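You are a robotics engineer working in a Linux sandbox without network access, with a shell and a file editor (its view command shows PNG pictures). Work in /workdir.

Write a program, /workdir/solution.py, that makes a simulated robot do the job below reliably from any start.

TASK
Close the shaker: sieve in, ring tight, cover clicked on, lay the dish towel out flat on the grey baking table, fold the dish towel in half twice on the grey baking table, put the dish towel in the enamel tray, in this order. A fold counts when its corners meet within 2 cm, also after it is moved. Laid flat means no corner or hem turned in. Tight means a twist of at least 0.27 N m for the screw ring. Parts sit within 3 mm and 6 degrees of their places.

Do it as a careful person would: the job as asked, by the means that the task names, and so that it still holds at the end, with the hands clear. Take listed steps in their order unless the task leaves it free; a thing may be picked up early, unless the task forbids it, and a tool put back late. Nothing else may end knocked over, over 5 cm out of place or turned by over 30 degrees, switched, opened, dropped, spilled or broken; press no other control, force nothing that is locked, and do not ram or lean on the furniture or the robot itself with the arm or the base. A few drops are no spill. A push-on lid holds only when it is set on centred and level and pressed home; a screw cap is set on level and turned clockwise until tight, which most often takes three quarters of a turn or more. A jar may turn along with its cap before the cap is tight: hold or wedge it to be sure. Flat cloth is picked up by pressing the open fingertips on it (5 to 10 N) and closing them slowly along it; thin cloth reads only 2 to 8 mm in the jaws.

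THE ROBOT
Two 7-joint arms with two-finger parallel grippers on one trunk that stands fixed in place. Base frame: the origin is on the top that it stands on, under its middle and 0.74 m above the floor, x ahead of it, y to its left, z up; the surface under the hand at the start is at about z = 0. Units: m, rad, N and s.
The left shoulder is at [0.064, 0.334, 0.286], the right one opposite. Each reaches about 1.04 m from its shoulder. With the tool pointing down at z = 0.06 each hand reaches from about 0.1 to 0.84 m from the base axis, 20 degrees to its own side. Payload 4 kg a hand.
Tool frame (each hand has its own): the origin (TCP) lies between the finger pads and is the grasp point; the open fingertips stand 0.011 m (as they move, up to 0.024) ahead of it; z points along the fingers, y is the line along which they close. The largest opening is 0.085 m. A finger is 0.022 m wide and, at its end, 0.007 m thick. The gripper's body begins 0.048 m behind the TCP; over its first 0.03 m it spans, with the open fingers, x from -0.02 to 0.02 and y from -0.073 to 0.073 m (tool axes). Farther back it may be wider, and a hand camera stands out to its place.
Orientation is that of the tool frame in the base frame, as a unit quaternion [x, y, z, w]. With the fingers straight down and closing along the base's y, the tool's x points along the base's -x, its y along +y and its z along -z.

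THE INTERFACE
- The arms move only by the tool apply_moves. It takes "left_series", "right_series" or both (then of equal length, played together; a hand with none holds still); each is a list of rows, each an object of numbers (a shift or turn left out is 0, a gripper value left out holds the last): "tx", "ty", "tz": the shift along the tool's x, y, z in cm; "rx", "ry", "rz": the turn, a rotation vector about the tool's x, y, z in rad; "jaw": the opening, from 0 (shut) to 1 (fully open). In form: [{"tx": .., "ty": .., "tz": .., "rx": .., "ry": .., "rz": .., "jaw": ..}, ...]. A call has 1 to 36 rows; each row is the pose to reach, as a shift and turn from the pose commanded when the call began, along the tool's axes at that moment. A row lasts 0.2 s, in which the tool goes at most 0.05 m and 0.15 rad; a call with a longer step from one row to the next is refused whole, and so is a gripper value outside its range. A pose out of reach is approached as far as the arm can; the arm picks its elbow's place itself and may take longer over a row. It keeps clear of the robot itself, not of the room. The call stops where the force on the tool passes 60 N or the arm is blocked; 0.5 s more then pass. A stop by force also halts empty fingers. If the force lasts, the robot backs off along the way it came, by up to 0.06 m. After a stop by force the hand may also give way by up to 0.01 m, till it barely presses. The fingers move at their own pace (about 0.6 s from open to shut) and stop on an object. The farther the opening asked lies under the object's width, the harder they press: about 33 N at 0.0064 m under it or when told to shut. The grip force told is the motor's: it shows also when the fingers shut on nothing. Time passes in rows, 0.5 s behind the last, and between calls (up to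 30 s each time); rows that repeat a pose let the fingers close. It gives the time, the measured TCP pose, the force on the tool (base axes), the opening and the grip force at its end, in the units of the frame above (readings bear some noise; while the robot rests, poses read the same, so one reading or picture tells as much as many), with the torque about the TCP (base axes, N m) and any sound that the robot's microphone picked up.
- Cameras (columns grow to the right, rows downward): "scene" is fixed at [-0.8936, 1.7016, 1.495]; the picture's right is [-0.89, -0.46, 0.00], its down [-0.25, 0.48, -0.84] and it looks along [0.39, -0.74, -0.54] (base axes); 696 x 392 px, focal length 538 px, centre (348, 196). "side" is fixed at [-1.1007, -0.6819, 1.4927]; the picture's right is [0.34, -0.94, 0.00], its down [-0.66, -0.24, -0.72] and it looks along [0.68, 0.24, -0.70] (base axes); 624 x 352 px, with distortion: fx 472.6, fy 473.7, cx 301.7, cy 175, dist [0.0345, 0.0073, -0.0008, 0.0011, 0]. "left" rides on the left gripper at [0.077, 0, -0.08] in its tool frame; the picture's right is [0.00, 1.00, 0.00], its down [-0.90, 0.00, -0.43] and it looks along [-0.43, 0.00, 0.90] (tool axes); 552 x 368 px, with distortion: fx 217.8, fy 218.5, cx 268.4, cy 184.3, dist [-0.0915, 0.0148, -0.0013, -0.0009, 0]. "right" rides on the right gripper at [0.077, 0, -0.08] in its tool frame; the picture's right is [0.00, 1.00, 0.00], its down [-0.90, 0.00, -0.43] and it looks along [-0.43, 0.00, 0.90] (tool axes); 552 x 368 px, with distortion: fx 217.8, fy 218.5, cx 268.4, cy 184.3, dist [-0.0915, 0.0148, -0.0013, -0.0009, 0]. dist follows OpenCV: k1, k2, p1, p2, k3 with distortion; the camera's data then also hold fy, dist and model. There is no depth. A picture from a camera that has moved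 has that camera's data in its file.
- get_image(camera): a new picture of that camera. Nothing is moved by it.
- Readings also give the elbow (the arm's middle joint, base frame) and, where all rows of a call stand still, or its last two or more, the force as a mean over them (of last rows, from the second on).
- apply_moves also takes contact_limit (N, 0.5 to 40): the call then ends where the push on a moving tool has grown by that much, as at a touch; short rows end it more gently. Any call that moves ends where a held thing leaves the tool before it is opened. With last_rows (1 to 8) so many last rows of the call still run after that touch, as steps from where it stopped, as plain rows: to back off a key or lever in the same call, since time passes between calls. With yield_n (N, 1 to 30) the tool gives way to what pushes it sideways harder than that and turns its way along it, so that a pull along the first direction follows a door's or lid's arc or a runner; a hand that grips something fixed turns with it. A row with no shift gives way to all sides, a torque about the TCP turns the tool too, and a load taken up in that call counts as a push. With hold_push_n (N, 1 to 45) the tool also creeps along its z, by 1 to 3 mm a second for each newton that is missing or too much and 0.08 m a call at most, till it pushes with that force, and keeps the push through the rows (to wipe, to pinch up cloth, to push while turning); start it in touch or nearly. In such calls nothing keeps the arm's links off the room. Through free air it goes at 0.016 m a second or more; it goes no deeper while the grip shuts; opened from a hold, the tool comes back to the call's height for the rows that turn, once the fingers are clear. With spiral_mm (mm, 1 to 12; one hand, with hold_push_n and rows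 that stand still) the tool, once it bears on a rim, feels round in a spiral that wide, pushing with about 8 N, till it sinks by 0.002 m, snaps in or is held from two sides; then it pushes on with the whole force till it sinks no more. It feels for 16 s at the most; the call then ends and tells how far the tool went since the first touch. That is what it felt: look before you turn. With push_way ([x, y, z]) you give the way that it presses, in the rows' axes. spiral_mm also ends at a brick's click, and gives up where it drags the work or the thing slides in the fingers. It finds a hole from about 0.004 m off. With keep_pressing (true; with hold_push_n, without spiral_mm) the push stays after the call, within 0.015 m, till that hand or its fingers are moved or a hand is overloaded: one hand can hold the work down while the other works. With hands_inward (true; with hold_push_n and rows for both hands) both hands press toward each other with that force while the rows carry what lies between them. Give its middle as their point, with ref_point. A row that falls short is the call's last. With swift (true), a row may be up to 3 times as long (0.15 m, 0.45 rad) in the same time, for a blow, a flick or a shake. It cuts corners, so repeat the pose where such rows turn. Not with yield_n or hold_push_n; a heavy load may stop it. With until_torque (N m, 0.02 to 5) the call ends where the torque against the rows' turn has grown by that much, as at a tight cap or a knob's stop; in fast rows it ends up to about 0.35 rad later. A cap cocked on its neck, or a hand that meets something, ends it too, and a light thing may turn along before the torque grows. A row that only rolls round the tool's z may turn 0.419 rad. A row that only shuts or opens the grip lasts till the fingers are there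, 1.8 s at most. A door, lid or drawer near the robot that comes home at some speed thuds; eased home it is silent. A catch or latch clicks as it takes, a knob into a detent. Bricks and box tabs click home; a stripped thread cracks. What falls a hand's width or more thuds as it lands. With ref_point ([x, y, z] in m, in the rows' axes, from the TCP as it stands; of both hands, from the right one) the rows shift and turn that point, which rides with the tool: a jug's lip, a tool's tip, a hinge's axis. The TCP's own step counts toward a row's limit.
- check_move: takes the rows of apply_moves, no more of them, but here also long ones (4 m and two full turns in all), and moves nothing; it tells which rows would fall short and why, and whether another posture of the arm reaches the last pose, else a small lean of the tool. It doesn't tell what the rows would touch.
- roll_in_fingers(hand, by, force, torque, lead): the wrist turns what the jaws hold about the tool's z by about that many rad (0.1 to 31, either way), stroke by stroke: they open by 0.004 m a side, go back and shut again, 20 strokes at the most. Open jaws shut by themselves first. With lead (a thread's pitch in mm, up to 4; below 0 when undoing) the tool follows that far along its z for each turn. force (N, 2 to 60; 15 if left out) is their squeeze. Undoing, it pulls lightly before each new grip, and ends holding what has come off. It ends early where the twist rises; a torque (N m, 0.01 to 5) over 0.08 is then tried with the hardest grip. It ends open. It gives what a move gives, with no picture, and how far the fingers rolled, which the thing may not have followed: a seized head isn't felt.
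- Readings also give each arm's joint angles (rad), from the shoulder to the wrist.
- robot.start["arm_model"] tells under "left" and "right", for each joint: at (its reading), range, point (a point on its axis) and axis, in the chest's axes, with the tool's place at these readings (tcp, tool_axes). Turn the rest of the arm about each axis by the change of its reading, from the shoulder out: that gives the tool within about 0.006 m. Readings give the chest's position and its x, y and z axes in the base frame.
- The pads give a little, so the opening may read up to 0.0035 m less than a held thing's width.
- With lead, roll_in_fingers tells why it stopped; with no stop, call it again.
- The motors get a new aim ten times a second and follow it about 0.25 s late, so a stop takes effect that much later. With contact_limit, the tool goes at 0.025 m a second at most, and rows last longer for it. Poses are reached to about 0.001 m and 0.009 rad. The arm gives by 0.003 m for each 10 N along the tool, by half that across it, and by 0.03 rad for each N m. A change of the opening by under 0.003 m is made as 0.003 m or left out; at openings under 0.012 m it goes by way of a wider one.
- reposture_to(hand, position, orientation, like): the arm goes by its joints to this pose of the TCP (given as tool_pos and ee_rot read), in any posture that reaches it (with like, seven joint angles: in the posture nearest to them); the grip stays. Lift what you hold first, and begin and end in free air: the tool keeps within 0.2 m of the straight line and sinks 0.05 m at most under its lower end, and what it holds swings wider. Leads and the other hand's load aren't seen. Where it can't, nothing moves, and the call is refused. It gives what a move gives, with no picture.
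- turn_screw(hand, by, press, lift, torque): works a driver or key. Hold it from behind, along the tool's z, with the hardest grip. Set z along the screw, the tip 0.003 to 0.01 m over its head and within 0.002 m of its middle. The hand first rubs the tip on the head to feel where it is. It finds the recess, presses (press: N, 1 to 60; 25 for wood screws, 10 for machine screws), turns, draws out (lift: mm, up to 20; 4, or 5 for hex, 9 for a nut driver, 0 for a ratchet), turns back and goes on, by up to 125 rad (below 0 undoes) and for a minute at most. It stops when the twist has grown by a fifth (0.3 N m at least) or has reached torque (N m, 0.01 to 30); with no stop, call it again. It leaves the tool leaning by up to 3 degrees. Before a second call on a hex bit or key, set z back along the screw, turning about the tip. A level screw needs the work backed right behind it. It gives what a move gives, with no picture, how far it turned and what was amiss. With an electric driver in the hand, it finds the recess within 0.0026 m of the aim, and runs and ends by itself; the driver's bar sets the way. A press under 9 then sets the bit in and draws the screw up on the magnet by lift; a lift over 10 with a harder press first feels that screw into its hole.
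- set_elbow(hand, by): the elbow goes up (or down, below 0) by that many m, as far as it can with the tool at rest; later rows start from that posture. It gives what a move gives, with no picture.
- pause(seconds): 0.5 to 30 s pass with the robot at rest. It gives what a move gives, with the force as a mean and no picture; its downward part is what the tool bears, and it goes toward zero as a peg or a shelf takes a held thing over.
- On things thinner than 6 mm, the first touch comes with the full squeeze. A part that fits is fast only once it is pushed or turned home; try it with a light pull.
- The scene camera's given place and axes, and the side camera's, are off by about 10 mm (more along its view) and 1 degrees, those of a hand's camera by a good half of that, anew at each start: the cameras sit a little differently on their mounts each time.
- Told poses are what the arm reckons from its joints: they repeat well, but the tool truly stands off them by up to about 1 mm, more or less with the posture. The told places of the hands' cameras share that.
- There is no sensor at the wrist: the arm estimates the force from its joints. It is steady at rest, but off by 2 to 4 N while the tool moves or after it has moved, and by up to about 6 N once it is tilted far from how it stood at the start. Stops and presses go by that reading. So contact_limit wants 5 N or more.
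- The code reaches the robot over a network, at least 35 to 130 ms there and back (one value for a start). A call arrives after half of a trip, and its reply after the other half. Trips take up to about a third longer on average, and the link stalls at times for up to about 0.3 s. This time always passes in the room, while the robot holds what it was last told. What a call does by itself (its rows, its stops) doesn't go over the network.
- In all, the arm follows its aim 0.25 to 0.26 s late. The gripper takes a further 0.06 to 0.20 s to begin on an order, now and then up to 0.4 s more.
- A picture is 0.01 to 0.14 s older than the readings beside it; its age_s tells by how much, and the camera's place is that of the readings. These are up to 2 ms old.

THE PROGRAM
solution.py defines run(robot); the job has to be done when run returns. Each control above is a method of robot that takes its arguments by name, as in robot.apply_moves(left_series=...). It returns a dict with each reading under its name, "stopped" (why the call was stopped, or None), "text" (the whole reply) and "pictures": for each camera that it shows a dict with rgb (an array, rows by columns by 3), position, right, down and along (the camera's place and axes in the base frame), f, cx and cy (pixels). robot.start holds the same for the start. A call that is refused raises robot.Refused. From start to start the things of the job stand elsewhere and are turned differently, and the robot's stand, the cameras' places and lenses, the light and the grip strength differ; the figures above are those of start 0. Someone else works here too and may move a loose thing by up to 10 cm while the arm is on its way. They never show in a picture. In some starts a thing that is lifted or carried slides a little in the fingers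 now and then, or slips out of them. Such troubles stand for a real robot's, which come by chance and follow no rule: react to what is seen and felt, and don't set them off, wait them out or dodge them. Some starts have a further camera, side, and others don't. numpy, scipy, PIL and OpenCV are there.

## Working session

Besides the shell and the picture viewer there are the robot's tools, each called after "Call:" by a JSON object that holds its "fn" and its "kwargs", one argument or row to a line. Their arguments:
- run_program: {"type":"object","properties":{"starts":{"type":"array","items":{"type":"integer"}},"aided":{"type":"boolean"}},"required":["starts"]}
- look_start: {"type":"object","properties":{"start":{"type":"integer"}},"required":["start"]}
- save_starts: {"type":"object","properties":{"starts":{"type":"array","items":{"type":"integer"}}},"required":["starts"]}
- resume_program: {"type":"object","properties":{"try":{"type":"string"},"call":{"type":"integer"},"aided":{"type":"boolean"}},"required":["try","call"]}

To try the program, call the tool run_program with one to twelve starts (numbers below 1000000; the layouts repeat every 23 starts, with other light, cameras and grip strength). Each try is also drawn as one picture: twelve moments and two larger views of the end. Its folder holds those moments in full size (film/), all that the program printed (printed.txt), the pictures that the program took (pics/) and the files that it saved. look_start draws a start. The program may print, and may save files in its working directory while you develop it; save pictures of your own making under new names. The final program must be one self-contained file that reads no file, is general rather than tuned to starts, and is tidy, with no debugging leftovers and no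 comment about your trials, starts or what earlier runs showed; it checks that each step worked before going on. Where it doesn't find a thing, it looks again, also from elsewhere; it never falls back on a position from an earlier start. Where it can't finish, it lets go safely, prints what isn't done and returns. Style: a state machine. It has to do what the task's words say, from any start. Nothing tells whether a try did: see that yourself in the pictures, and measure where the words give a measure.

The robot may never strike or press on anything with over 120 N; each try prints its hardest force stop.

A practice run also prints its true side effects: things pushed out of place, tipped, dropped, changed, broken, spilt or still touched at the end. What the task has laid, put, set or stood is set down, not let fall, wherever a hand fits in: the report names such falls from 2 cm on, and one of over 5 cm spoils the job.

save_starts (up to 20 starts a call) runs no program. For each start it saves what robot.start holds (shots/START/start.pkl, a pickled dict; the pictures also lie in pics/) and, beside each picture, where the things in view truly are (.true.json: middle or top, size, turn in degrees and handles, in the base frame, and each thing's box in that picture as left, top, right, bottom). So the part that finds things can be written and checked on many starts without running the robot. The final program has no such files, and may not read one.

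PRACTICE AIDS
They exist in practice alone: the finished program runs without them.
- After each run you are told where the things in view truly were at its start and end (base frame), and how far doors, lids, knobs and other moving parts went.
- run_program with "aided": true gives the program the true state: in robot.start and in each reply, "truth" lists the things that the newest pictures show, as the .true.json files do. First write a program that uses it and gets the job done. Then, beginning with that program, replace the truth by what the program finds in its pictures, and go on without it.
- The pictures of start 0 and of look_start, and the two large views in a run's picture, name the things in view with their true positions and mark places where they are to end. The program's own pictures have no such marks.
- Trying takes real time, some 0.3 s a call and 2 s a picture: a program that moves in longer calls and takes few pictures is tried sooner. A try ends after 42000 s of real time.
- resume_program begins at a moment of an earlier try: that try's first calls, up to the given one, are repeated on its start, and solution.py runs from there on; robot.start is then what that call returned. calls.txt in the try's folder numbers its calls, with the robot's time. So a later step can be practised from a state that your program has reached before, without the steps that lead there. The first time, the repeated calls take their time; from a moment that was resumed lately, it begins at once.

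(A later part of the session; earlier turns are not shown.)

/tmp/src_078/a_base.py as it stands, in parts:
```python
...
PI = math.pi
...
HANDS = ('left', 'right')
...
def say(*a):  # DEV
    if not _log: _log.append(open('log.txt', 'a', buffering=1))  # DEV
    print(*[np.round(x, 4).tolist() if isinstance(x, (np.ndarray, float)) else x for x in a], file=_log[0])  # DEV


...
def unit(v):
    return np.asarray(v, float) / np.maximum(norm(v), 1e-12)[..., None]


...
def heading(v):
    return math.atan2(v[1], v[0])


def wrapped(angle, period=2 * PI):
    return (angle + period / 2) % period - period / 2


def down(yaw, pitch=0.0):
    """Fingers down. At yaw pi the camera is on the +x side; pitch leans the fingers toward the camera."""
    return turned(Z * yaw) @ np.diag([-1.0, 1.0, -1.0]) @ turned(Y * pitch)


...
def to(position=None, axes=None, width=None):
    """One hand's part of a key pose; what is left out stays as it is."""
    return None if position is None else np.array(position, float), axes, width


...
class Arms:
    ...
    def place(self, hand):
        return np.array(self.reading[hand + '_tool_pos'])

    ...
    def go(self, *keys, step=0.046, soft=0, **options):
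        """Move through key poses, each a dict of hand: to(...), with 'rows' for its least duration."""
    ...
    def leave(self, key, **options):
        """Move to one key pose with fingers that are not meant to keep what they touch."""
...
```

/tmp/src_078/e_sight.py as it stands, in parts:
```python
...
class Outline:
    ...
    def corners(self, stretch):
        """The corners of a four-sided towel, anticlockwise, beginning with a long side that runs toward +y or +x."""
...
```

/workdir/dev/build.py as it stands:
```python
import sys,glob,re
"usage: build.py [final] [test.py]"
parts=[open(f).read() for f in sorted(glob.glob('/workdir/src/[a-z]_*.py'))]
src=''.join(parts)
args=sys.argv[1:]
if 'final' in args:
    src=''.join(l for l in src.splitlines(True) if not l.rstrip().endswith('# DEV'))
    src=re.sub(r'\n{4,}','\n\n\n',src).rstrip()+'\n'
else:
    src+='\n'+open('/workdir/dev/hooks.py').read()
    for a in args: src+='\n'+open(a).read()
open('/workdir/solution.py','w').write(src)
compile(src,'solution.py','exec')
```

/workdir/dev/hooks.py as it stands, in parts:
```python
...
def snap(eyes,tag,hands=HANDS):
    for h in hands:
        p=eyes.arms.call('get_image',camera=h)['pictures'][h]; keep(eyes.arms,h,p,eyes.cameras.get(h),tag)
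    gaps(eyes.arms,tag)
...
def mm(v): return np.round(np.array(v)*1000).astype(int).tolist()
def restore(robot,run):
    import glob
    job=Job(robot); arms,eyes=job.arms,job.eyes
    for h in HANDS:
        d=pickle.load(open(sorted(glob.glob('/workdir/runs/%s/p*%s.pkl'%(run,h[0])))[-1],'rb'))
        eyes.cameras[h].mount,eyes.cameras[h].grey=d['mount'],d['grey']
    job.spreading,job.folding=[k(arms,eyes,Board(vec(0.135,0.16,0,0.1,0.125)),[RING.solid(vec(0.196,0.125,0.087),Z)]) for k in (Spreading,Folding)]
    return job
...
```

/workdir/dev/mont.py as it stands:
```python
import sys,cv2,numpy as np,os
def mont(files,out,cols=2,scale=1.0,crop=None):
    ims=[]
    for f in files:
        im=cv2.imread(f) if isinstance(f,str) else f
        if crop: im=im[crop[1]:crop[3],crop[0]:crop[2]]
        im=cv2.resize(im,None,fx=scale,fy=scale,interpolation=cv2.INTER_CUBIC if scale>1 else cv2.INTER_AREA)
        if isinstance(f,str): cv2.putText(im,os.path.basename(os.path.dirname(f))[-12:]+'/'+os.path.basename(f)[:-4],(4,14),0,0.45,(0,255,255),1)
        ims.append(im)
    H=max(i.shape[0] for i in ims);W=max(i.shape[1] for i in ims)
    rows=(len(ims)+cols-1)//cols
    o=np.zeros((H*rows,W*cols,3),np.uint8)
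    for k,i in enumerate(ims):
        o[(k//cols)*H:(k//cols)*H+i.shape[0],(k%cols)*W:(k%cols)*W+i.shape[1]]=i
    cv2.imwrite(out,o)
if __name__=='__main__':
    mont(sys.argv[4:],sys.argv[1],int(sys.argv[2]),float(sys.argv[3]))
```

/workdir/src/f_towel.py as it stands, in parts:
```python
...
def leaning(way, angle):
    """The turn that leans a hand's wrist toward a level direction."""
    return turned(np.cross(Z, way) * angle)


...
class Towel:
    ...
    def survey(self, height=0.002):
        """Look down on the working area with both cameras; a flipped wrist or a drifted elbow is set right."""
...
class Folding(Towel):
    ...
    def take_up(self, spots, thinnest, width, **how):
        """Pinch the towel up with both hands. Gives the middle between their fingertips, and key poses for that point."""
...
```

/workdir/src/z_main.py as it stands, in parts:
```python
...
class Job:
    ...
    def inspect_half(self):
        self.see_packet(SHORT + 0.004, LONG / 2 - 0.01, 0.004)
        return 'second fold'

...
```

```bash
cd /workdir; rm /tmp/m.png; cat runs/083*/log.txt | cut -c1-170; R=$(ls -d runs/083*); python3 dev/mont.py /tmp/m.png 3 0.84 $R/p*rshut.png $R/p*rapex.png $R/p*rmid.png $R/p*open.png $R/p*off.png $(ls $R/p*[lr].png | tail -2)
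```

```text
1 apply t=520.5(8) l [0.49, 0.18, 0.2799] F[0.5, 1.0, -0.2] w0.0848 g0 r [0.4884, -0.1808, 0.2801] F[-2.1, 1.0, -0.4] w0.0851 g0
2 pic p002l
3 pic p003r
GAPS survey (629 -101 1) (621 -103 1) (277 -98 1) (288 -101 3) 01:8 32:11 03:341 12:344 02:352 13:333 0.52
RECT [[277, -101], [622, -104], [625, 140], [282, 138]] sides [346, 244, 343, 238] bulge 6 skew 5 blunt [6, 3, 3, 3]
4 apply t=523.7(5) l [0.2933, 0.1059, 0.0857] F[-1.0, -0.6, 1.7] w0.0403 g0 r [0.2902, -0.0623, 0.0868] F[-1.0, 0.7, 0.3] w0.0400 g0
5 apply t=524.7(3) l [0.2946, 0.105, 0.026] F[0.0, -0.7, 0.8] w0.0403 g0 r [0.291, -0.0621, 0.0263] F[-1.9, -0.6, 0.2] w0.0400 g0
6 apply t=526.5(19) l [0.3138, 0.1039, 0.0253] F[-2.8, -1.0, 5.3] w0.0035 g6 r [0.3094, -0.0616, 0.0257] F[-2.8, 3.4, 8.1] w0.0040 g11
GAPS shut (621 -106 1) (614 -107 1) (310 -94 1) (321 -87 25) 01:7 32:27 03:301 12:304 02:311 13:294 0.46
9 apply t=528.5(15) l [0.3138, 0.1039, 0.0315] F[-1.7, -1.4, -0.6] w0.0035 g6 r [0.3094, -0.063, 0.0313] F[-1.5, 3.3, 0.0] w0.0032 g9
10 apply t=531.5(29) l [0.2966, 0.0843, 0.3533] F[0.3, -0.1, -1.2] w0.0035 g7 r [0.2978, -0.0822, 0.3535] F[-0.9, 0.3, 1.0] w0.0032 g9
GAPS apex (321 -124 20) (285 -101 19) (301 -111 321) (310 -106 358) 01:42 32:38 03:338 12:302 02:301 13:339 0.06
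12 apply t=535.5(39) l [0.5331, 0.0838, 0.1435] F[0.4, 0.0, 0.8] w0.0035 g6 r [0.5313, -0.0818, 0.143] F[0.0, -0.2, -0.5] w0.0032 g9
13 pic p013l
14 pic p014r
GAPS survey (332 -117 5) (325 -93 24) (534 -111 110) (543 -107 146) 01:31 32:37 03:253 12:226 02:227 13:250 0.33[ WARN:0@0.055] global loadsave.cpp:275 findDecoder imread_('runs/083_start4/p*rmid.png'): can't open/read file: check file path/integrity
Traceback (most recent call last):
  File "/workdir/dev/mont.py", line 17, in <module>
    mont(sys.argv[4:],sys.argv[1],int(sys.argv[2]),float(sys.argv[3]))
    ~~~~^^^^^^^^^^^^^^^^^^^^^^^^^^^^^^^^^^^^^^^^^^^^^^^^^^^^^^^^^^^^^^
  File "/workdir/dev/mont.py", line 7, in mont
    im=cv2.resize(im,None,fx=scale,fy=scale,interpolation=cv2.INTER_CUBIC if scale>1 else cv2.INTER_AREA)
cv2.error: OpenCV(4.12.0) /io/opencv/modules/imgproc/src/resize.cpp:4208: error: (-215:Assertion failed) !ssize.empty() in function 'resize'
```

View /tmp/m.png

```text
The path /tmp/m.png does not exist. Please provide a valid path.
```

```bash
cd /workdir && R=$(ls -d runs/083*); python3 dev/mont.py /tmp/m.png 3 0.84 $R/p*shut.png $R/p*rapex.png $R/p013l.png $R/p014r.png $R/p014map.png
```

```text
(no output)
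```

View /tmp/m.png

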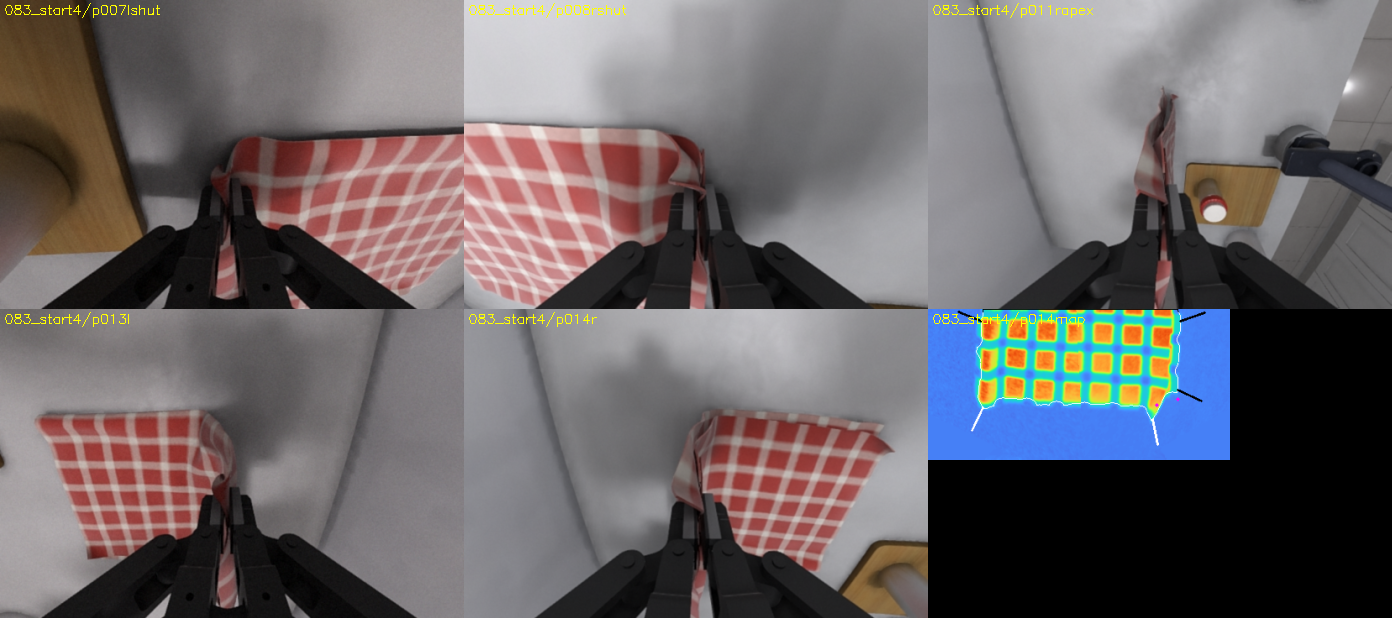

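```bash
cd /workdir && cat > dev/t.py <<'E'
def second(self, corners, drop=0.04, offset=0.0):
    arms, along = self.arms, unit(corners[3] - corners[0])
    out, points = -np.cross(along, Z), {'left': corners[3] - along * 0.032, 'right': corners[0] + along * 0.038}
    spots = {h: (points[h] - out * 0.014, down(heading(along)+PI*(h=='left')), out) for h in HANDS}
    middle, both = self.take_up(spots, 0.0026, 0.04, push=8, clearance=0.005, step=0.002, anchored=True)
    inset, beside = 0.032, (middle - corners[0]) @ along
    goal = unit(corners[2] - corners[1]); turn = wrapped(heading(goal) - heading(along))
    edge, inside = corners[1] + goal * beside, -np.cross(goal, Z)
    arms.go(both(middle - out * 0.035, 0.04, 0), both(middle - out * 0.12, 0.11, turn / 2),
            *[both(edge + inside * (inset + up + offset), up, turn, leaning(-inside, 0.15)) for up in (0.105, drop)], soft=3); snap(self.eyes, 'mid', ['right'])
    arms.leave({**{h: to(width=0.085) for h in HANDS}, 'rows': 3}); snap(self.eyes, 'open')
    arms.leave({h: to(arms.place(h) + Z * 0.06) for h in HANDS})
def run(robot):
    job=restore(robot,'068_start4'); job.inspect_half(); second(job.folding, job.corners, 0.04, -0.004)
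    job.folding.survey(0.008)
E
python3 dev/build.py dev/t.py
```

```text
(no output)
```

Call:
{"fn": "resume_program", "kwargs": {
  "try": "080_start4",
  "call": 286,
  "aided": true
}}

```text
start 4: the program crashed; ended at 533 s after 11 calls; force stops 0; side effects: none; picture: runs/084_start4/film.png
truly, at the start (base frame, m): sieve top middle [0.263, 0.23, 0.018], turned -85.0 degrees; screw ring middle [0.047, 0.229, 0.02], turned -90.0 degrees; dust cover middle [0.08, 0.115, 0.019], turned -90.0 degrees; dish towel middle [0.194, -0.237, 0.025], its own corners [[0.267, -0.345, 0.001], [0.157, -0.23, 0.001], [0.082, -0.209, 0.013], [0.257, -0.311, 0.041]], 16% lying open; grey baking table top [0.33, -0.23, 0.0], turned 90.0 degrees; towel tray top [0.133, -0.55, 0.004], turned -100.0 degrees; enamel tray middle [0.133, -0.55, 0.014], turned -100.0 degrees
truly, at the end (base frame, m): screw ring middle [0.195, 0.125, 0.094], turned 45.0 degrees; dish towel middle [0.45, 0.016, 0.003], its own corners [[0.622, -0.104, 0.001], [0.615, -0.106, 0.001], [0.282, -0.091, 0.008], [0.284, -0.094, 0.014]], 49% lying open; grey baking table top [0.33, -0.23, 0.0], turned 90.0 degrees; towel tray top [0.133, -0.55, 0.004], turned -100.0 degrees; shaker can middle [0.195, 0.125, 0.055], turned -103.0 degrees; small drying board middle [0.136, 0.161, 0.006], turned -90.0 degrees; pink mailer left outer wall middle [0.315, -0.065, -0.356], turned to 0.0 degrees (shut 90.0, open 0.0)
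truly, parts that move: pink mailer left outer wall turns from 90 (shut) to 0 (open) degrees: 0 at the start, 0 to 0 on the way, 0 at the end; pink mailer left front ear turns from 90 (shut) to 0 (open) degrees: -0 at the start, -0 to -0 on the way, -0 at the end; pink mailer left inner wall turns from 90 (shut) to 0 (open) degrees: 0 at the start, 0 to 0 on the way, 0 at the end; pink mailer front wall turns from 90 (shut) to 0 (open) degrees: 0 at the start, 0 to 0 on the way, 0 at the end; pink mailer back wall turns from 90 (shut) to 0 (open) degrees: -0 at the start, -0 to -0 on the way, -0 at the end
Traceback (most recent call last):
  File "solution.py", line 2018, in run
    job=restore(robot,'068_start4'); job.inspect_half(); second(job.folding, job.corners, 0.04, -0.004)
                                                         ~~~~~~^^^^^^^^^^^^^^^^^^^^^^^^^^^^^^^^^^^^^^^^
  File "solution.py", line 2009, in second
    middle, both = self.take_up(spots, 0.0026, 0.04, push=8, clearance=0.005, step=0.002, anchored=True)
                   ~~~~~~~~~~~~^^^^^^^^^^^^^^^^^^^^^^^^^^^^^^^^^^^^^^^^^^^^^^^^^^^^^^^^^^^^^^^^^^^^^^^^^
  File "solution.py", line 1638, in take_up
    self.check_layers(HANDS, thinnest, 0.008)
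    ~~~~~~~~~~~~~~~~~^^^^^^^^^^^^^^^^^^^^^^^^
  File "solution.py", line 1443, in check_layers
    raise Failed('the fingers did not get the right layers')
<run_path>.Failed: the fingers did not get the right layers
```

```bash
cd /workdir; rm /tmp/m.png; cat runs/084*/log.txt | cut -c1-170; R=$(ls -d runs/084*); python3 dev/mont.py /tmp/m.png 3 0.84 $R/p*rshut.png $R/p*rmid.png $R/p*open.png $(ls $R/p*[lr].png | tail -2)
```

```text
1 apply t=520.6(7) l [0.4895, 0.1793, 0.2797] F[0.5, 1.3, -0.2] w0.0848 g0 r [0.4887, -0.1807, 0.2802] F[-2.1, 0.7, -0.7] w0.0851 g0
2 pic p002l
3 pic p003r
GAPS survey (629 -101 1) (621 -103 1) (277 -98 1) (288 -101 3) 01:8 32:11 03:341 12:344 02:352 13:333 0.52
RECT [[276, -101], [622, -103], [623, 139], [283, 137]] sides [346, 243, 340, 238] bulge 5 skew 5 blunt [6, 3, 1, 2]
4 apply t=523.8(5) l [0.2945, 0.1047, 0.086] F[-0.8, -0.8, 1.5] w0.0403 g0 r [0.2898, -0.0627, 0.0863] F[-0.7, 0.7, 0.3] w0.0400 g0
5 apply t=525.0(4) l [0.295, 0.1044, 0.0257] F[-1.0, -1.1, -0.5] w0.0403 g0 r [0.2904, -0.0629, 0.0257] F[-1.4, 0.0, 0.1] w0.0400 g0
6 apply t=527.3(23) l [0.3134, 0.1034, 0.0253] F[-1.7, 0.5, 6.2] w0.0040 g35 r [0.3094, -0.0618, 0.0255] F[-2.2, 1.4, 10.2] w0.0080 g33
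GAPS shut (622 -104 1) (615 -106 1) (306 -93 1) (303 -88 22) 01:7 32:21 03:320 12:309 02:316 13:313 0.46
9 apply t=529.4(22) l [0.3134, 0.1038, 0.032] F[-0.4, -1.5, -0.7] w0.0040 g35 r [0.3087, -0.0631, 0.0305] F[-0.5, 2.8, 0.2] w0.0080 g33
10 apply t=530.8(11) l [0.3136, 0.1043, 0.0316] F[0.4, 0.0, 0.1] w0.0504 g0 r [0.3089, -0.0632, 0.0307] F[-0.5, 2.0, 0.6] w0.0504 g0
11 apply t=532.6(6) l [0.3135, 0.1028, 0.0902] F[-0.6, 0.0, 0.5] w0.0504 g0 r [0.3086, -0.0634, 0.0913] F[-1.1, 0.0, -1.3] w0.0504 g0[ WARN:0@0.016] global loadsave.cpp:275 findDecoder imread_('runs/084_start4/p*rmid.png'): can't open/read file: check file path/integrity
Traceback (most recent call last):
  File "/workdir/dev/mont.py", line 17, in <module>
    mont(sys.argv[4:],sys.argv[1],int(sys.argv[2]),float(sys.argv[3]))
    ~~~~^^^^^^^^^^^^^^^^^^^^^^^^^^^^^^^^^^^^^^^^^^^^^^^^^^^^^^^^^^^^^^
  File "/workdir/dev/mont.py", line 7, in mont
    im=cv2.resize(im,None,fx=scale,fy=scale,interpolation=cv2.INTER_CUBIC if scale>1 else cv2.INTER_AREA)
cv2.error: OpenCV(4.12.0) /io/opencv/modules/imgproc/src/resize.cpp:4208: error: (-215:Assertion failed) !ssize.empty() in function 'resize'
```

View /tmp/m.png

```text
The path /tmp/m.png does not exist. Please provide a valid path.
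```

```bash
cd /workdir && python3 - <<'E'
s=open('dev/t.py').read()
s=s.replace("points[h] - out * 0.014","points[h] - out * 0.011").replace("0.0026, 0.04, push","0.0022, 0.036, push").replace("inset, beside = 0.032","inset, beside = 0.028")
s=s.replace("""    job=restore(robot,'068_start4'); job.inspect_half(); second(job.folding, job.corners, 0.04, -0.004)
""","""    job=restore(robot,'068_start4')
    for _ in range(3):
        job.inspect_half()
        try: second(job.folding, job.corners, 0.04, -0.004); break
        except Failed as e: say('FAILED',e)
""")
open('dev/t.py','w').write(s)
s=open('dev/mont.py').read()
s=s.replace("mont(sys.argv[4:],","mont([f for f in sys.argv[4:] if '*' not in f],")
open('dev/mont.py','w').write(s)
E
python3 dev/build.py dev/t.py
```

```text
(no output)
```

Call:
{"fn": "resume_program", "kwargs": {
  "try": "080_start4",
  "call": 286,
  "aided": true
}}

```text
start 4: the program ran to its end; ended at 551 s after 29 calls; force stops 0; side effects: none; picture: runs/085_start4/film.png
truly, at the start (base frame, m): sieve top middle [0.263, 0.23, 0.018], turned -85.0 degrees; screw ring middle [0.047, 0.229, 0.02], turned -90.0 degrees; dust cover middle [0.08, 0.115, 0.019], turned -90.0 degrees; dish towel middle [0.194, -0.237, 0.025], its own corners [[0.267, -0.345, 0.001], [0.157, -0.23, 0.001], [0.082, -0.209, 0.013], [0.257, -0.311, 0.041]], 16% lying open; grey baking table top [0.33, -0.23, 0.0], turned 90.0 degrees; towel tray top [0.133, -0.55, 0.004], turned -100.0 degrees; enamel tray middle [0.133, -0.55, 0.014], turned -100.0 degrees
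truly, at the end (base frame, m): screw ring middle [0.191, 0.127, 0.094], turned 45.0 degrees; dust cover middle [0.191, 0.127, 0.108], turned -120.0 degrees; dish towel middle [0.53, 0.013, 0.006], its own corners [[0.618, -0.102, 0.001], [0.612, -0.105, 0.001], [0.545, -0.1, 0.01], [0.552, -0.104, 0.022]], 26% lying open; grey baking table top [0.33, -0.23, 0.0], turned 90.0 degrees; towel tray top [0.133, -0.55, 0.004], turned -100.0 degrees; shaker can middle [0.191, 0.127, 0.055], turned -102.0 degrees; small drying board middle [0.136, 0.161, 0.006], turned -90.0 degrees
truly, parts that move: pink mailer left outer wall turns from 90 (shut) to 0 (open) degrees: 0 at the start, 0 to 0 on the way, 0 at the end; pink mailer left front ear turns from 90 (shut) to 0 (open) degrees: -0 at the start, -0 to -0 on the way, -0 at the end; pink mailer left inner wall turns from 90 (shut) to 0 (open) degrees: 0 at the start, 0 to 0 on the way, 0 at the end; pink mailer front wall turns from 90 (shut) to 0 (open) degrees: 0 at the start, 0 to 0 on the way, 0 at the end; pink mailer back wall turns from 90 (shut) to 0 (open) degrees: -0 at the start, -0 to -0 on the way, -0 at the end; pink mailer lid turns from 90 (shut) to 0 (open) degrees: -0 at the start, -0 to -0 on the way, -0 at the end
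```

```bash
cd /workdir; rm -f /tmp/m.png; cat runs/085*/log.txt | cut -c1-170; R=$(ls -d runs/085*); python3 dev/mont.py /tmp/m.png 3 0.84 $R/p*rshut.png $R/p*rmid.png $R/p*open.png $(ls $R/p*[lr].png | tail -2)
```

```text
1 apply t=520.5(8) l [0.49, 0.18, 0.2799] F[0.5, 1.0, -0.2] w0.0848 g0 r [0.4884, -0.1808, 0.2801] F[-2.1, 1.0, -0.4] w0.0851 g0
2 pic p002l
3 pic p003r
GAPS survey (629 -101 1) (621 -103 1) (277 -98 1) (288 -101 3) 01:8 32:11 03:341 12:344 02:352 13:333 0.52
RECT [[277, -101], [622, -104], [625, 140], [282, 138]] sides [345, 244, 343, 239] bulge 6 skew 5 blunt [6, 3, 3, 3]
4 apply t=523.5(7) l [0.2906, 0.1055, 0.0859] F[0.0, -0.1, 1.3] w0.0365 g0 r [0.2875, -0.062, 0.0874] F[-0.7, 0.5, 0.8] w0.0365 g0
5 apply t=524.5(4) l [0.2914, 0.1056, 0.0268] F[-0.3, 0.1, 1.3] w0.0365 g0 r [0.2875, -0.0633, 0.0268] F[-0.8, -0.6, 1.5] w0.0365 g0
6 apply t=526.3(20) l [0.3081, 0.1035, 0.0261] F[-3.4, -0.4, 8.0] w0.0019 g13 r [0.3045, -0.0614, 0.0258] F[-3.3, 2.9, 7.0] w0.0083 g4
GAPS shut (621 -104 1) (614 -106 1) (306 -94 1) (295 -92 11) 01:7 32:15 03:326 12:308 02:315 13:319 0.46
9 apply t=528.8(24) l [0.3082, 0.1034, 0.0324] F[-1.5, -2.8, 0.4] w0.0019 g13 r [0.3053, -0.0614, 0.0324] F[-0.9, 3.6, 0.2] w0.0032 g25
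10 apply t=530.4(12) l [0.3084, 0.1047, 0.0323] F[0.2, 0.4, 1.6] w0.0504 g0 r [0.305, -0.0637, 0.0315] F[-0.6, 1.4, -0.6] w0.0499 g0
11 apply t=531.4(6) l [0.3085, 0.1045, 0.0926] F[0.4, 0.4, -0.7] w0.0504 g0 r [0.305, -0.0636, 0.0918] F[-1.2, -0.4, 0.4] w0.0499 g0
FAILED the fingers did not get the right layers
12 apply t=534.0(5) l [0.4895, 0.1815, 0.2799] F[-0.3, 1.5, 1.1] w0.0851 g0 r [0.4893, -0.1803, 0.2804] F[-1.4, 0.4, -0.6] w0.0848 g0
13 pic p013l
14 pic p014r
GAPS survey (621 -104 1) (614 -106 1) (279 -93 1) (281 -99 2) 01:7 32:6 03:340 12:335 02:342 13:333 0.5
RECT [[278, -95], [617, -106], [615, 135], [280, 134]] sides [339, 241, 336, 229] bulge 8 skew -6 blunt [6, 4, 0, 5]
15 apply t=537.1(5) l [0.2882, 0.1006, 0.0874] F[-0.1, -0.4, -0.1] w0.0365 g0 r [0.2881, -0.0559, 0.0865] F[-0.8, 0.4, 0.7] w0.0365 g0
16 apply t=538.1(3) l [0.2897, 0.1017, 0.0265] F[-0.7, -1.0, 0.5] w0.0365 g0 r [0.2886, -0.0568, 0.0267] F[-2.5, 0.9, 1.2] w0.0365 g0
17 apply t=540.0(20) l [0.307, 0.1007, 0.0253] F[-1.6, -1.5, 6.6] w0.0029 g27 r [0.3049, -0.055, 0.0255] F[-4.1, 1.9, 7.5] w0.0061 g4
GAPS shut (618 -102 1) (612 -105 1) (309 -88 1) (294 -83 19) 01:6 32:23 03:325 12:303 02:309 13:319 0.46
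20 apply t=542.0(23) l [0.3067, 0.1015, 0.0315] F[0.5, -2.5, -0.5] w0.0029 g27 r [0.3059, -0.0557, 0.0318] F[-1.5, 1.9, 0.2] w0.0029 g35
21 apply t=544.8(38) l [0.5525, 0.0903, 0.0646] F[-1.9, -2.6, 0.4] w0.0029 g27 r [0.5533, -0.0675, 0.0647] F[-1.7, 3.4, 0.6] w0.0029 g35
GAPS mid (618 -102 1) (612 -105 1) (551 -100 35) (549 -97 62) 01:6 32:27 03:92 12:70 02:75 13:88 0.26
23 apply t=547.2(15) l [0.5524, 0.0906, 0.0637] F[-1.1, 0.5, 0.0] w0.0851 g0 r [0.5531, -0.0675, 0.0647] F[-1.9, 0.6, 0.4] w0.0851 g0
GAPS open (618 -102 1) (612 -105 1) (545 -100 10) (552 -104 22) 01:6 32:14 03:69 12:67 02:73 13:63 0.26
26 apply t=549.2(3) l [0.553, 0.0904, 0.1229] F[0.4, 3.0, 1.9] w0.0851 g0 r [0.554, -0.0672, 0.1246] F[-1.0, 0.6, -1.9] w0.0851 g0
27 apply t=551.2(4) l [0.4897, 0.1804, 0.2801] F[-0.2, -0.7, 0.3] w0.0851 g0 r [0.4898, -0.1808, 0.28] F[-0.8, 0.6, 0.0] w0.0851 g0
28 pic p028l
29 pic p029r
GAPS survey (618 -102 1) (612 -105 1) (545 -100 10) (552 -104 22) 01:6 32:14 03:69 12:67 02:73 13:63 0.26
```

View /tmp/m.png

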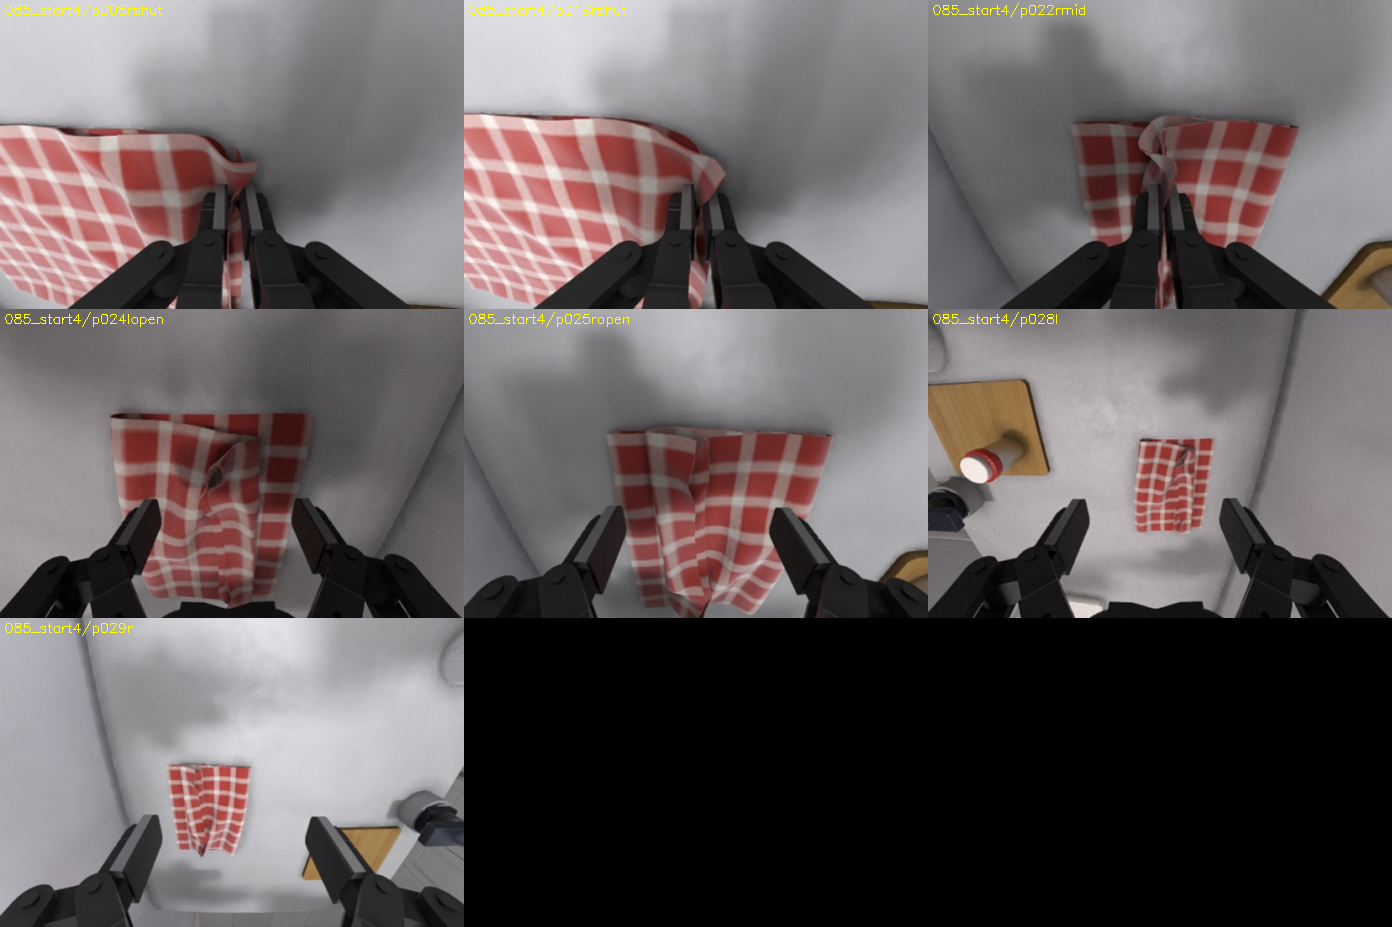

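```bash
cd /workdir && cat > dev/t.py <<'E'
def second(self, corners):
    arms, along = self.arms, unit(corners[2] - corners[1])
    out, points = np.cross(along, Z), {'left': corners[2] - along * 0.032, 'right': corners[1] + along * 0.038}
    spots = {h: (points[h] - out * 0.013, down(heading(along)+PI*(h=='left')), out) for h in HANDS}
    middle, both = self.take_up(spots, 0.0018, 0.04, push=8, clearance=0.005, step=0.002, anchored=True)
    inset, beside = 0.032, (middle - corners[1]) @ along
    goal = unit(corners[3] - corners[0]); turn = wrapped(heading(goal) - heading(along))
    edge, inside = corners[0] + goal * beside, np.cross(goal, Z)
    say('EDGE', mm(edge))
    def key(s,z,lean,**k): return both(edge + inside * s, z, turn, leaning(-inside, lean),**k)
    arms.go(both(middle - out * 0.035, 0.04, 0), both(middle - out * 0.11, 0.1, turn / 2), key(0.155,0.1,0.2), soft=3)
    arms.go(key(0.1,0.055,0.3), step=0.02); snap(self.eyes, 'a', ['right'])
    arms.go(key(0.06,0.022,0.4), step=0.012); snap(self.eyes, 'b', ['right'])
    arms.go(key(0.045,0.016,0.4), step=0.008); snap(self.eyes, 'c', ['right'])
    arms.go(key(0.032,0.016,0.4), step=0.008); snap(self.eyes, 'd')
    arms.leave({**key(0.032,0.022,0.4,width=0.05), 'rows': 3}); snap(self.eyes, 'open')
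    arms.leave({h: to(arms.place(h) + Z * 0.06) for h in HANDS})
def run(robot):
    job=restore(robot,'068_start4')
    for _ in range(3):
        job.inspect_half()
        try: second(job.folding, job.corners); break
        except Failed as e: say('FAILED',e)
    job.folding.survey(0.008)
E
python3 dev/build.py dev/t.py
```

```text
(no output)
```

Call:
{"fn": "resume_program", "kwargs": {
  "try": "080_start4",
  "call": 286,
  "aided": true
}}

```text
start 4: the program ran to its end; ended at 546 s after 27 calls; force stops 0; side effects: none; picture: runs/086_start4/film.png
truly, at the start (base frame, m): sieve top middle [0.263, 0.23, 0.018], turned -85.0 degrees; screw ring middle [0.047, 0.229, 0.02], turned -90.0 degrees; dust cover middle [0.08, 0.115, 0.019], turned -90.0 degrees; dish towel middle [0.194, -0.237, 0.025], its own corners [[0.267, -0.345, 0.001], [0.157, -0.23, 0.001], [0.082, -0.209, 0.013], [0.257, -0.311, 0.041]], 16% lying open; grey baking table top [0.33, -0.23, 0.0], turned 90.0 degrees; towel tray top [0.133, -0.55, 0.004], turned -100.0 degrees; enamel tray middle [0.133, -0.55, 0.014], turned -100.0 degrees
truly, at the end (base frame, m): screw ring middle [0.194, 0.126, 0.094], turned 46.0 degrees; dust cover middle [0.194, 0.126, 0.108], turned -120.0 degrees; dish towel middle [0.35, 0.013, 0.005], its own corners [[0.268, -0.096, 0.017], [0.306, -0.082, 0.026], [0.258, -0.101, 0.001], [0.268, -0.103, 0.003]], 27% lying open; grey baking table top [0.33, -0.23, 0.0], turned 90.0 degrees; towel tray top [0.133, -0.55, 0.004], turned -100.0 degrees; shaker can middle [0.194, 0.126, 0.055], turned -102.0 degrees; small drying board middle [0.136, 0.161, 0.006], turned -90.0 degrees
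truly, parts that move: pink mailer lid turns from 90 (shut) to 0 (open) degrees: -0 at the start, -0 to -0 on the way, -0 at the end; pink mailer back wall turns from 90 (shut) to 0 (open) degrees: -0 at the start, -0 to -0 on the way, -0 at the end; pink mailer left outer wall turns from 90 (shut) to 0 (open) degrees: 0 at the start, 0 to 0 on the way, 0 at the end; pink mailer left inner wall turns from 90 (shut) to 0 (open) degrees: 0 at the start, 0 to 0 on the way, 0 at the end; pink mailer left front ear turns from 90 (shut) to 0 (open) degrees: -0 at the start, -0 to -0 on the way, -0 at the end; pink mailer front wall turns from 90 (shut) to 0 (open) degrees: 0 at the start, 0 to 0 on the way, 0 at the end
```

```bash
cd /workdir; rm -f /tmp/m.png; cat runs/086*/log.txt | cut -c1-170; R=$(ls -d runs/086*); python3 dev/mont.py /tmp/m.png 3 0.84 $R/p*rshut.png $R/p*r[abc].png $R/p*[lr]d.png $R/p*open.png $(ls $R/p*[lr].png | tail -1)
```

```text
1 apply t=520.5(10) l [0.49, 0.18, 0.2799] F[0.5, 1.0, -0.2] w0.0848 g0 r [0.4884, -0.1808, 0.2801] F[-2.1, 1.0, -0.4] w0.0851 g0
2 pic p002l
3 pic p003r
GAPS survey (629 -101 1) (621 -103 1) (277 -98 1) (288 -101 3) 01:8 32:11 03:341 12:344 02:352 13:333 0.52
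RECT [[277, -101], [622, -104], [625, 140], [282, 138]] sides [345, 244, 343, 239] bulge 6 skew 5 blunt [6, 3, 3, 3]
4 apply t=523.2(7) l [0.5993, 0.1081, 0.0856] F[0.4, 0.2, 0.4] w0.0403 g0 r [0.6001, -0.0646, 0.0851] F[-1.7, 0.2, 1.2] w0.0400 g0
5 apply t=524.0(2) l [0.6131, 0.1073, 0.0859] F[-1.3, -0.4, 0.9] w0.0403 g0 r [0.6105, -0.0666, 0.0868] F[-1.4, 1.8, 0.6] w0.0400 g0
6 apply t=525.2(7) l [0.6126, 0.1085, 0.0263] F[-1.0, -0.6, 0.4] w0.0403 g0 r [0.6109, -0.0651, 0.0261] F[-0.6, 0.7, -0.8] w0.0400 g0
7 apply t=527.0(31) l [0.5957, 0.1056, 0.0254] F[2.0, -2.2, 8.7] w0.0035 g8 r [0.5946, -0.0637, 0.0255] F[1.5, 3.8, 9.3] w0.0045 g14
GAPS shut (597 -98 7) (599 -94 1) (286 -103 1) (297 -105 4) 01:7 32:11 03:300 12:313 02:311 13:302 0.47
10 apply t=529.0(41) l [0.5934, 0.1065, 0.0282] F[0.0, -1.5, 0.2] w0.0035 g8 r [0.5906, -0.0651, 0.0274] F[0.0, 3.6, 0.3] w0.0032 g35
EDGE [280, 23, 0]
11 apply t=531.5(53) l [0.4334, 0.1063, 0.1237] F[0.9, -0.5, -0.8] w0.0032 g8 r [0.4298, -0.0658, 0.1241] F[-1.0, 0.9, 0.9] w0.0032 g36
12 apply t=533.4(36) l [0.3767, 0.107, 0.0791] F[1.8, -0.5, 0.1] w0.0032 g7 r [0.3732, -0.0647, 0.0786] F[0.0, 0.5, 1.0] w0.0032 g35
GAPS a (380 -100 62) (383 -95 53) (286 -103 1) (297 -105 4) 01:10 32:11 03:101 12:110 02:112 13:99 0.27
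14 apply t=535.6(45) l [0.3351, 0.1079, 0.0444] F[-0.3, -0.7, 1.1] w0.0035 g8 r [0.3295, -0.0639, 0.0441] F[0.4, 0.3, 0.5] w0.0029 g35
GAPS b (338 -99 29) (342 -95 20) (281 -101 1) (292 -104 4) 01:10 32:11 03:52 12:64 02:63 13:53 0.25
16 apply t=537.5(39) l [0.3203, 0.1084, 0.0394] F[-0.1, -0.9, 0.8] w0.0035 g8 r [0.3151, -0.063, 0.0394] F[0.0, 0.8, 0.3] w0.0032 g35
GAPS c (324 -98 23) (327 -94 15) (270 -101 1) (281 -103 3) 01:9 32:11 03:47 12:59 02:58 13:48 0.26
18 apply t=538.7(24) l [0.306, 0.1084, 0.0388] F[0.1, -1.1, 2.8] w0.0035 g8 r [0.3019, -0.0636, 0.039] F[-0.4, 1.1, 0.6] w0.0032 g35
GAPS d (311 -99 23) (314 -94 15) (258 -101 1) (268 -103 3) 01:9 32:10 03:47 12:58 02:57 13:48 0.27
21 apply t=541.3(48) l [0.3069, 0.1089, 0.0449] F[0.9, 0.3, 2.4] w0.0499 g0 r [0.3028, -0.0631, 0.0445] F[-0.6, -0.3, 0.2] w0.0496 g0
GAPS open (283 -97 20) (306 -82 26) (258 -101 1) (268 -103 3) 01:28 32:10 03:23 12:57 02:31 13:49 0.27
24 apply t=542.7(16) l [0.3066, 0.1089, 0.1054] F[1.4, 0.3, -0.1] w0.0499 g0 r [0.3026, -0.0626, 0.1049] F[0.9, -0.9, -0.5] w0.0496 g0
25 apply t=545.9(9) l [0.4895, 0.1795, 0.2798] F[0.3, -0.5, 1.8] w0.0851 g0 r [0.4893, -0.1803, 0.28] F[-1.2, 0.5, 0.0] w0.0851 g0
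26 pic p026l
27 pic p027r
GAPS survey (268 -96 17) (306 -82 26) (258 -101 1) (268 -103 3) 01:41 32:10 03:15 12:57 02:19 13:49 0.27
```

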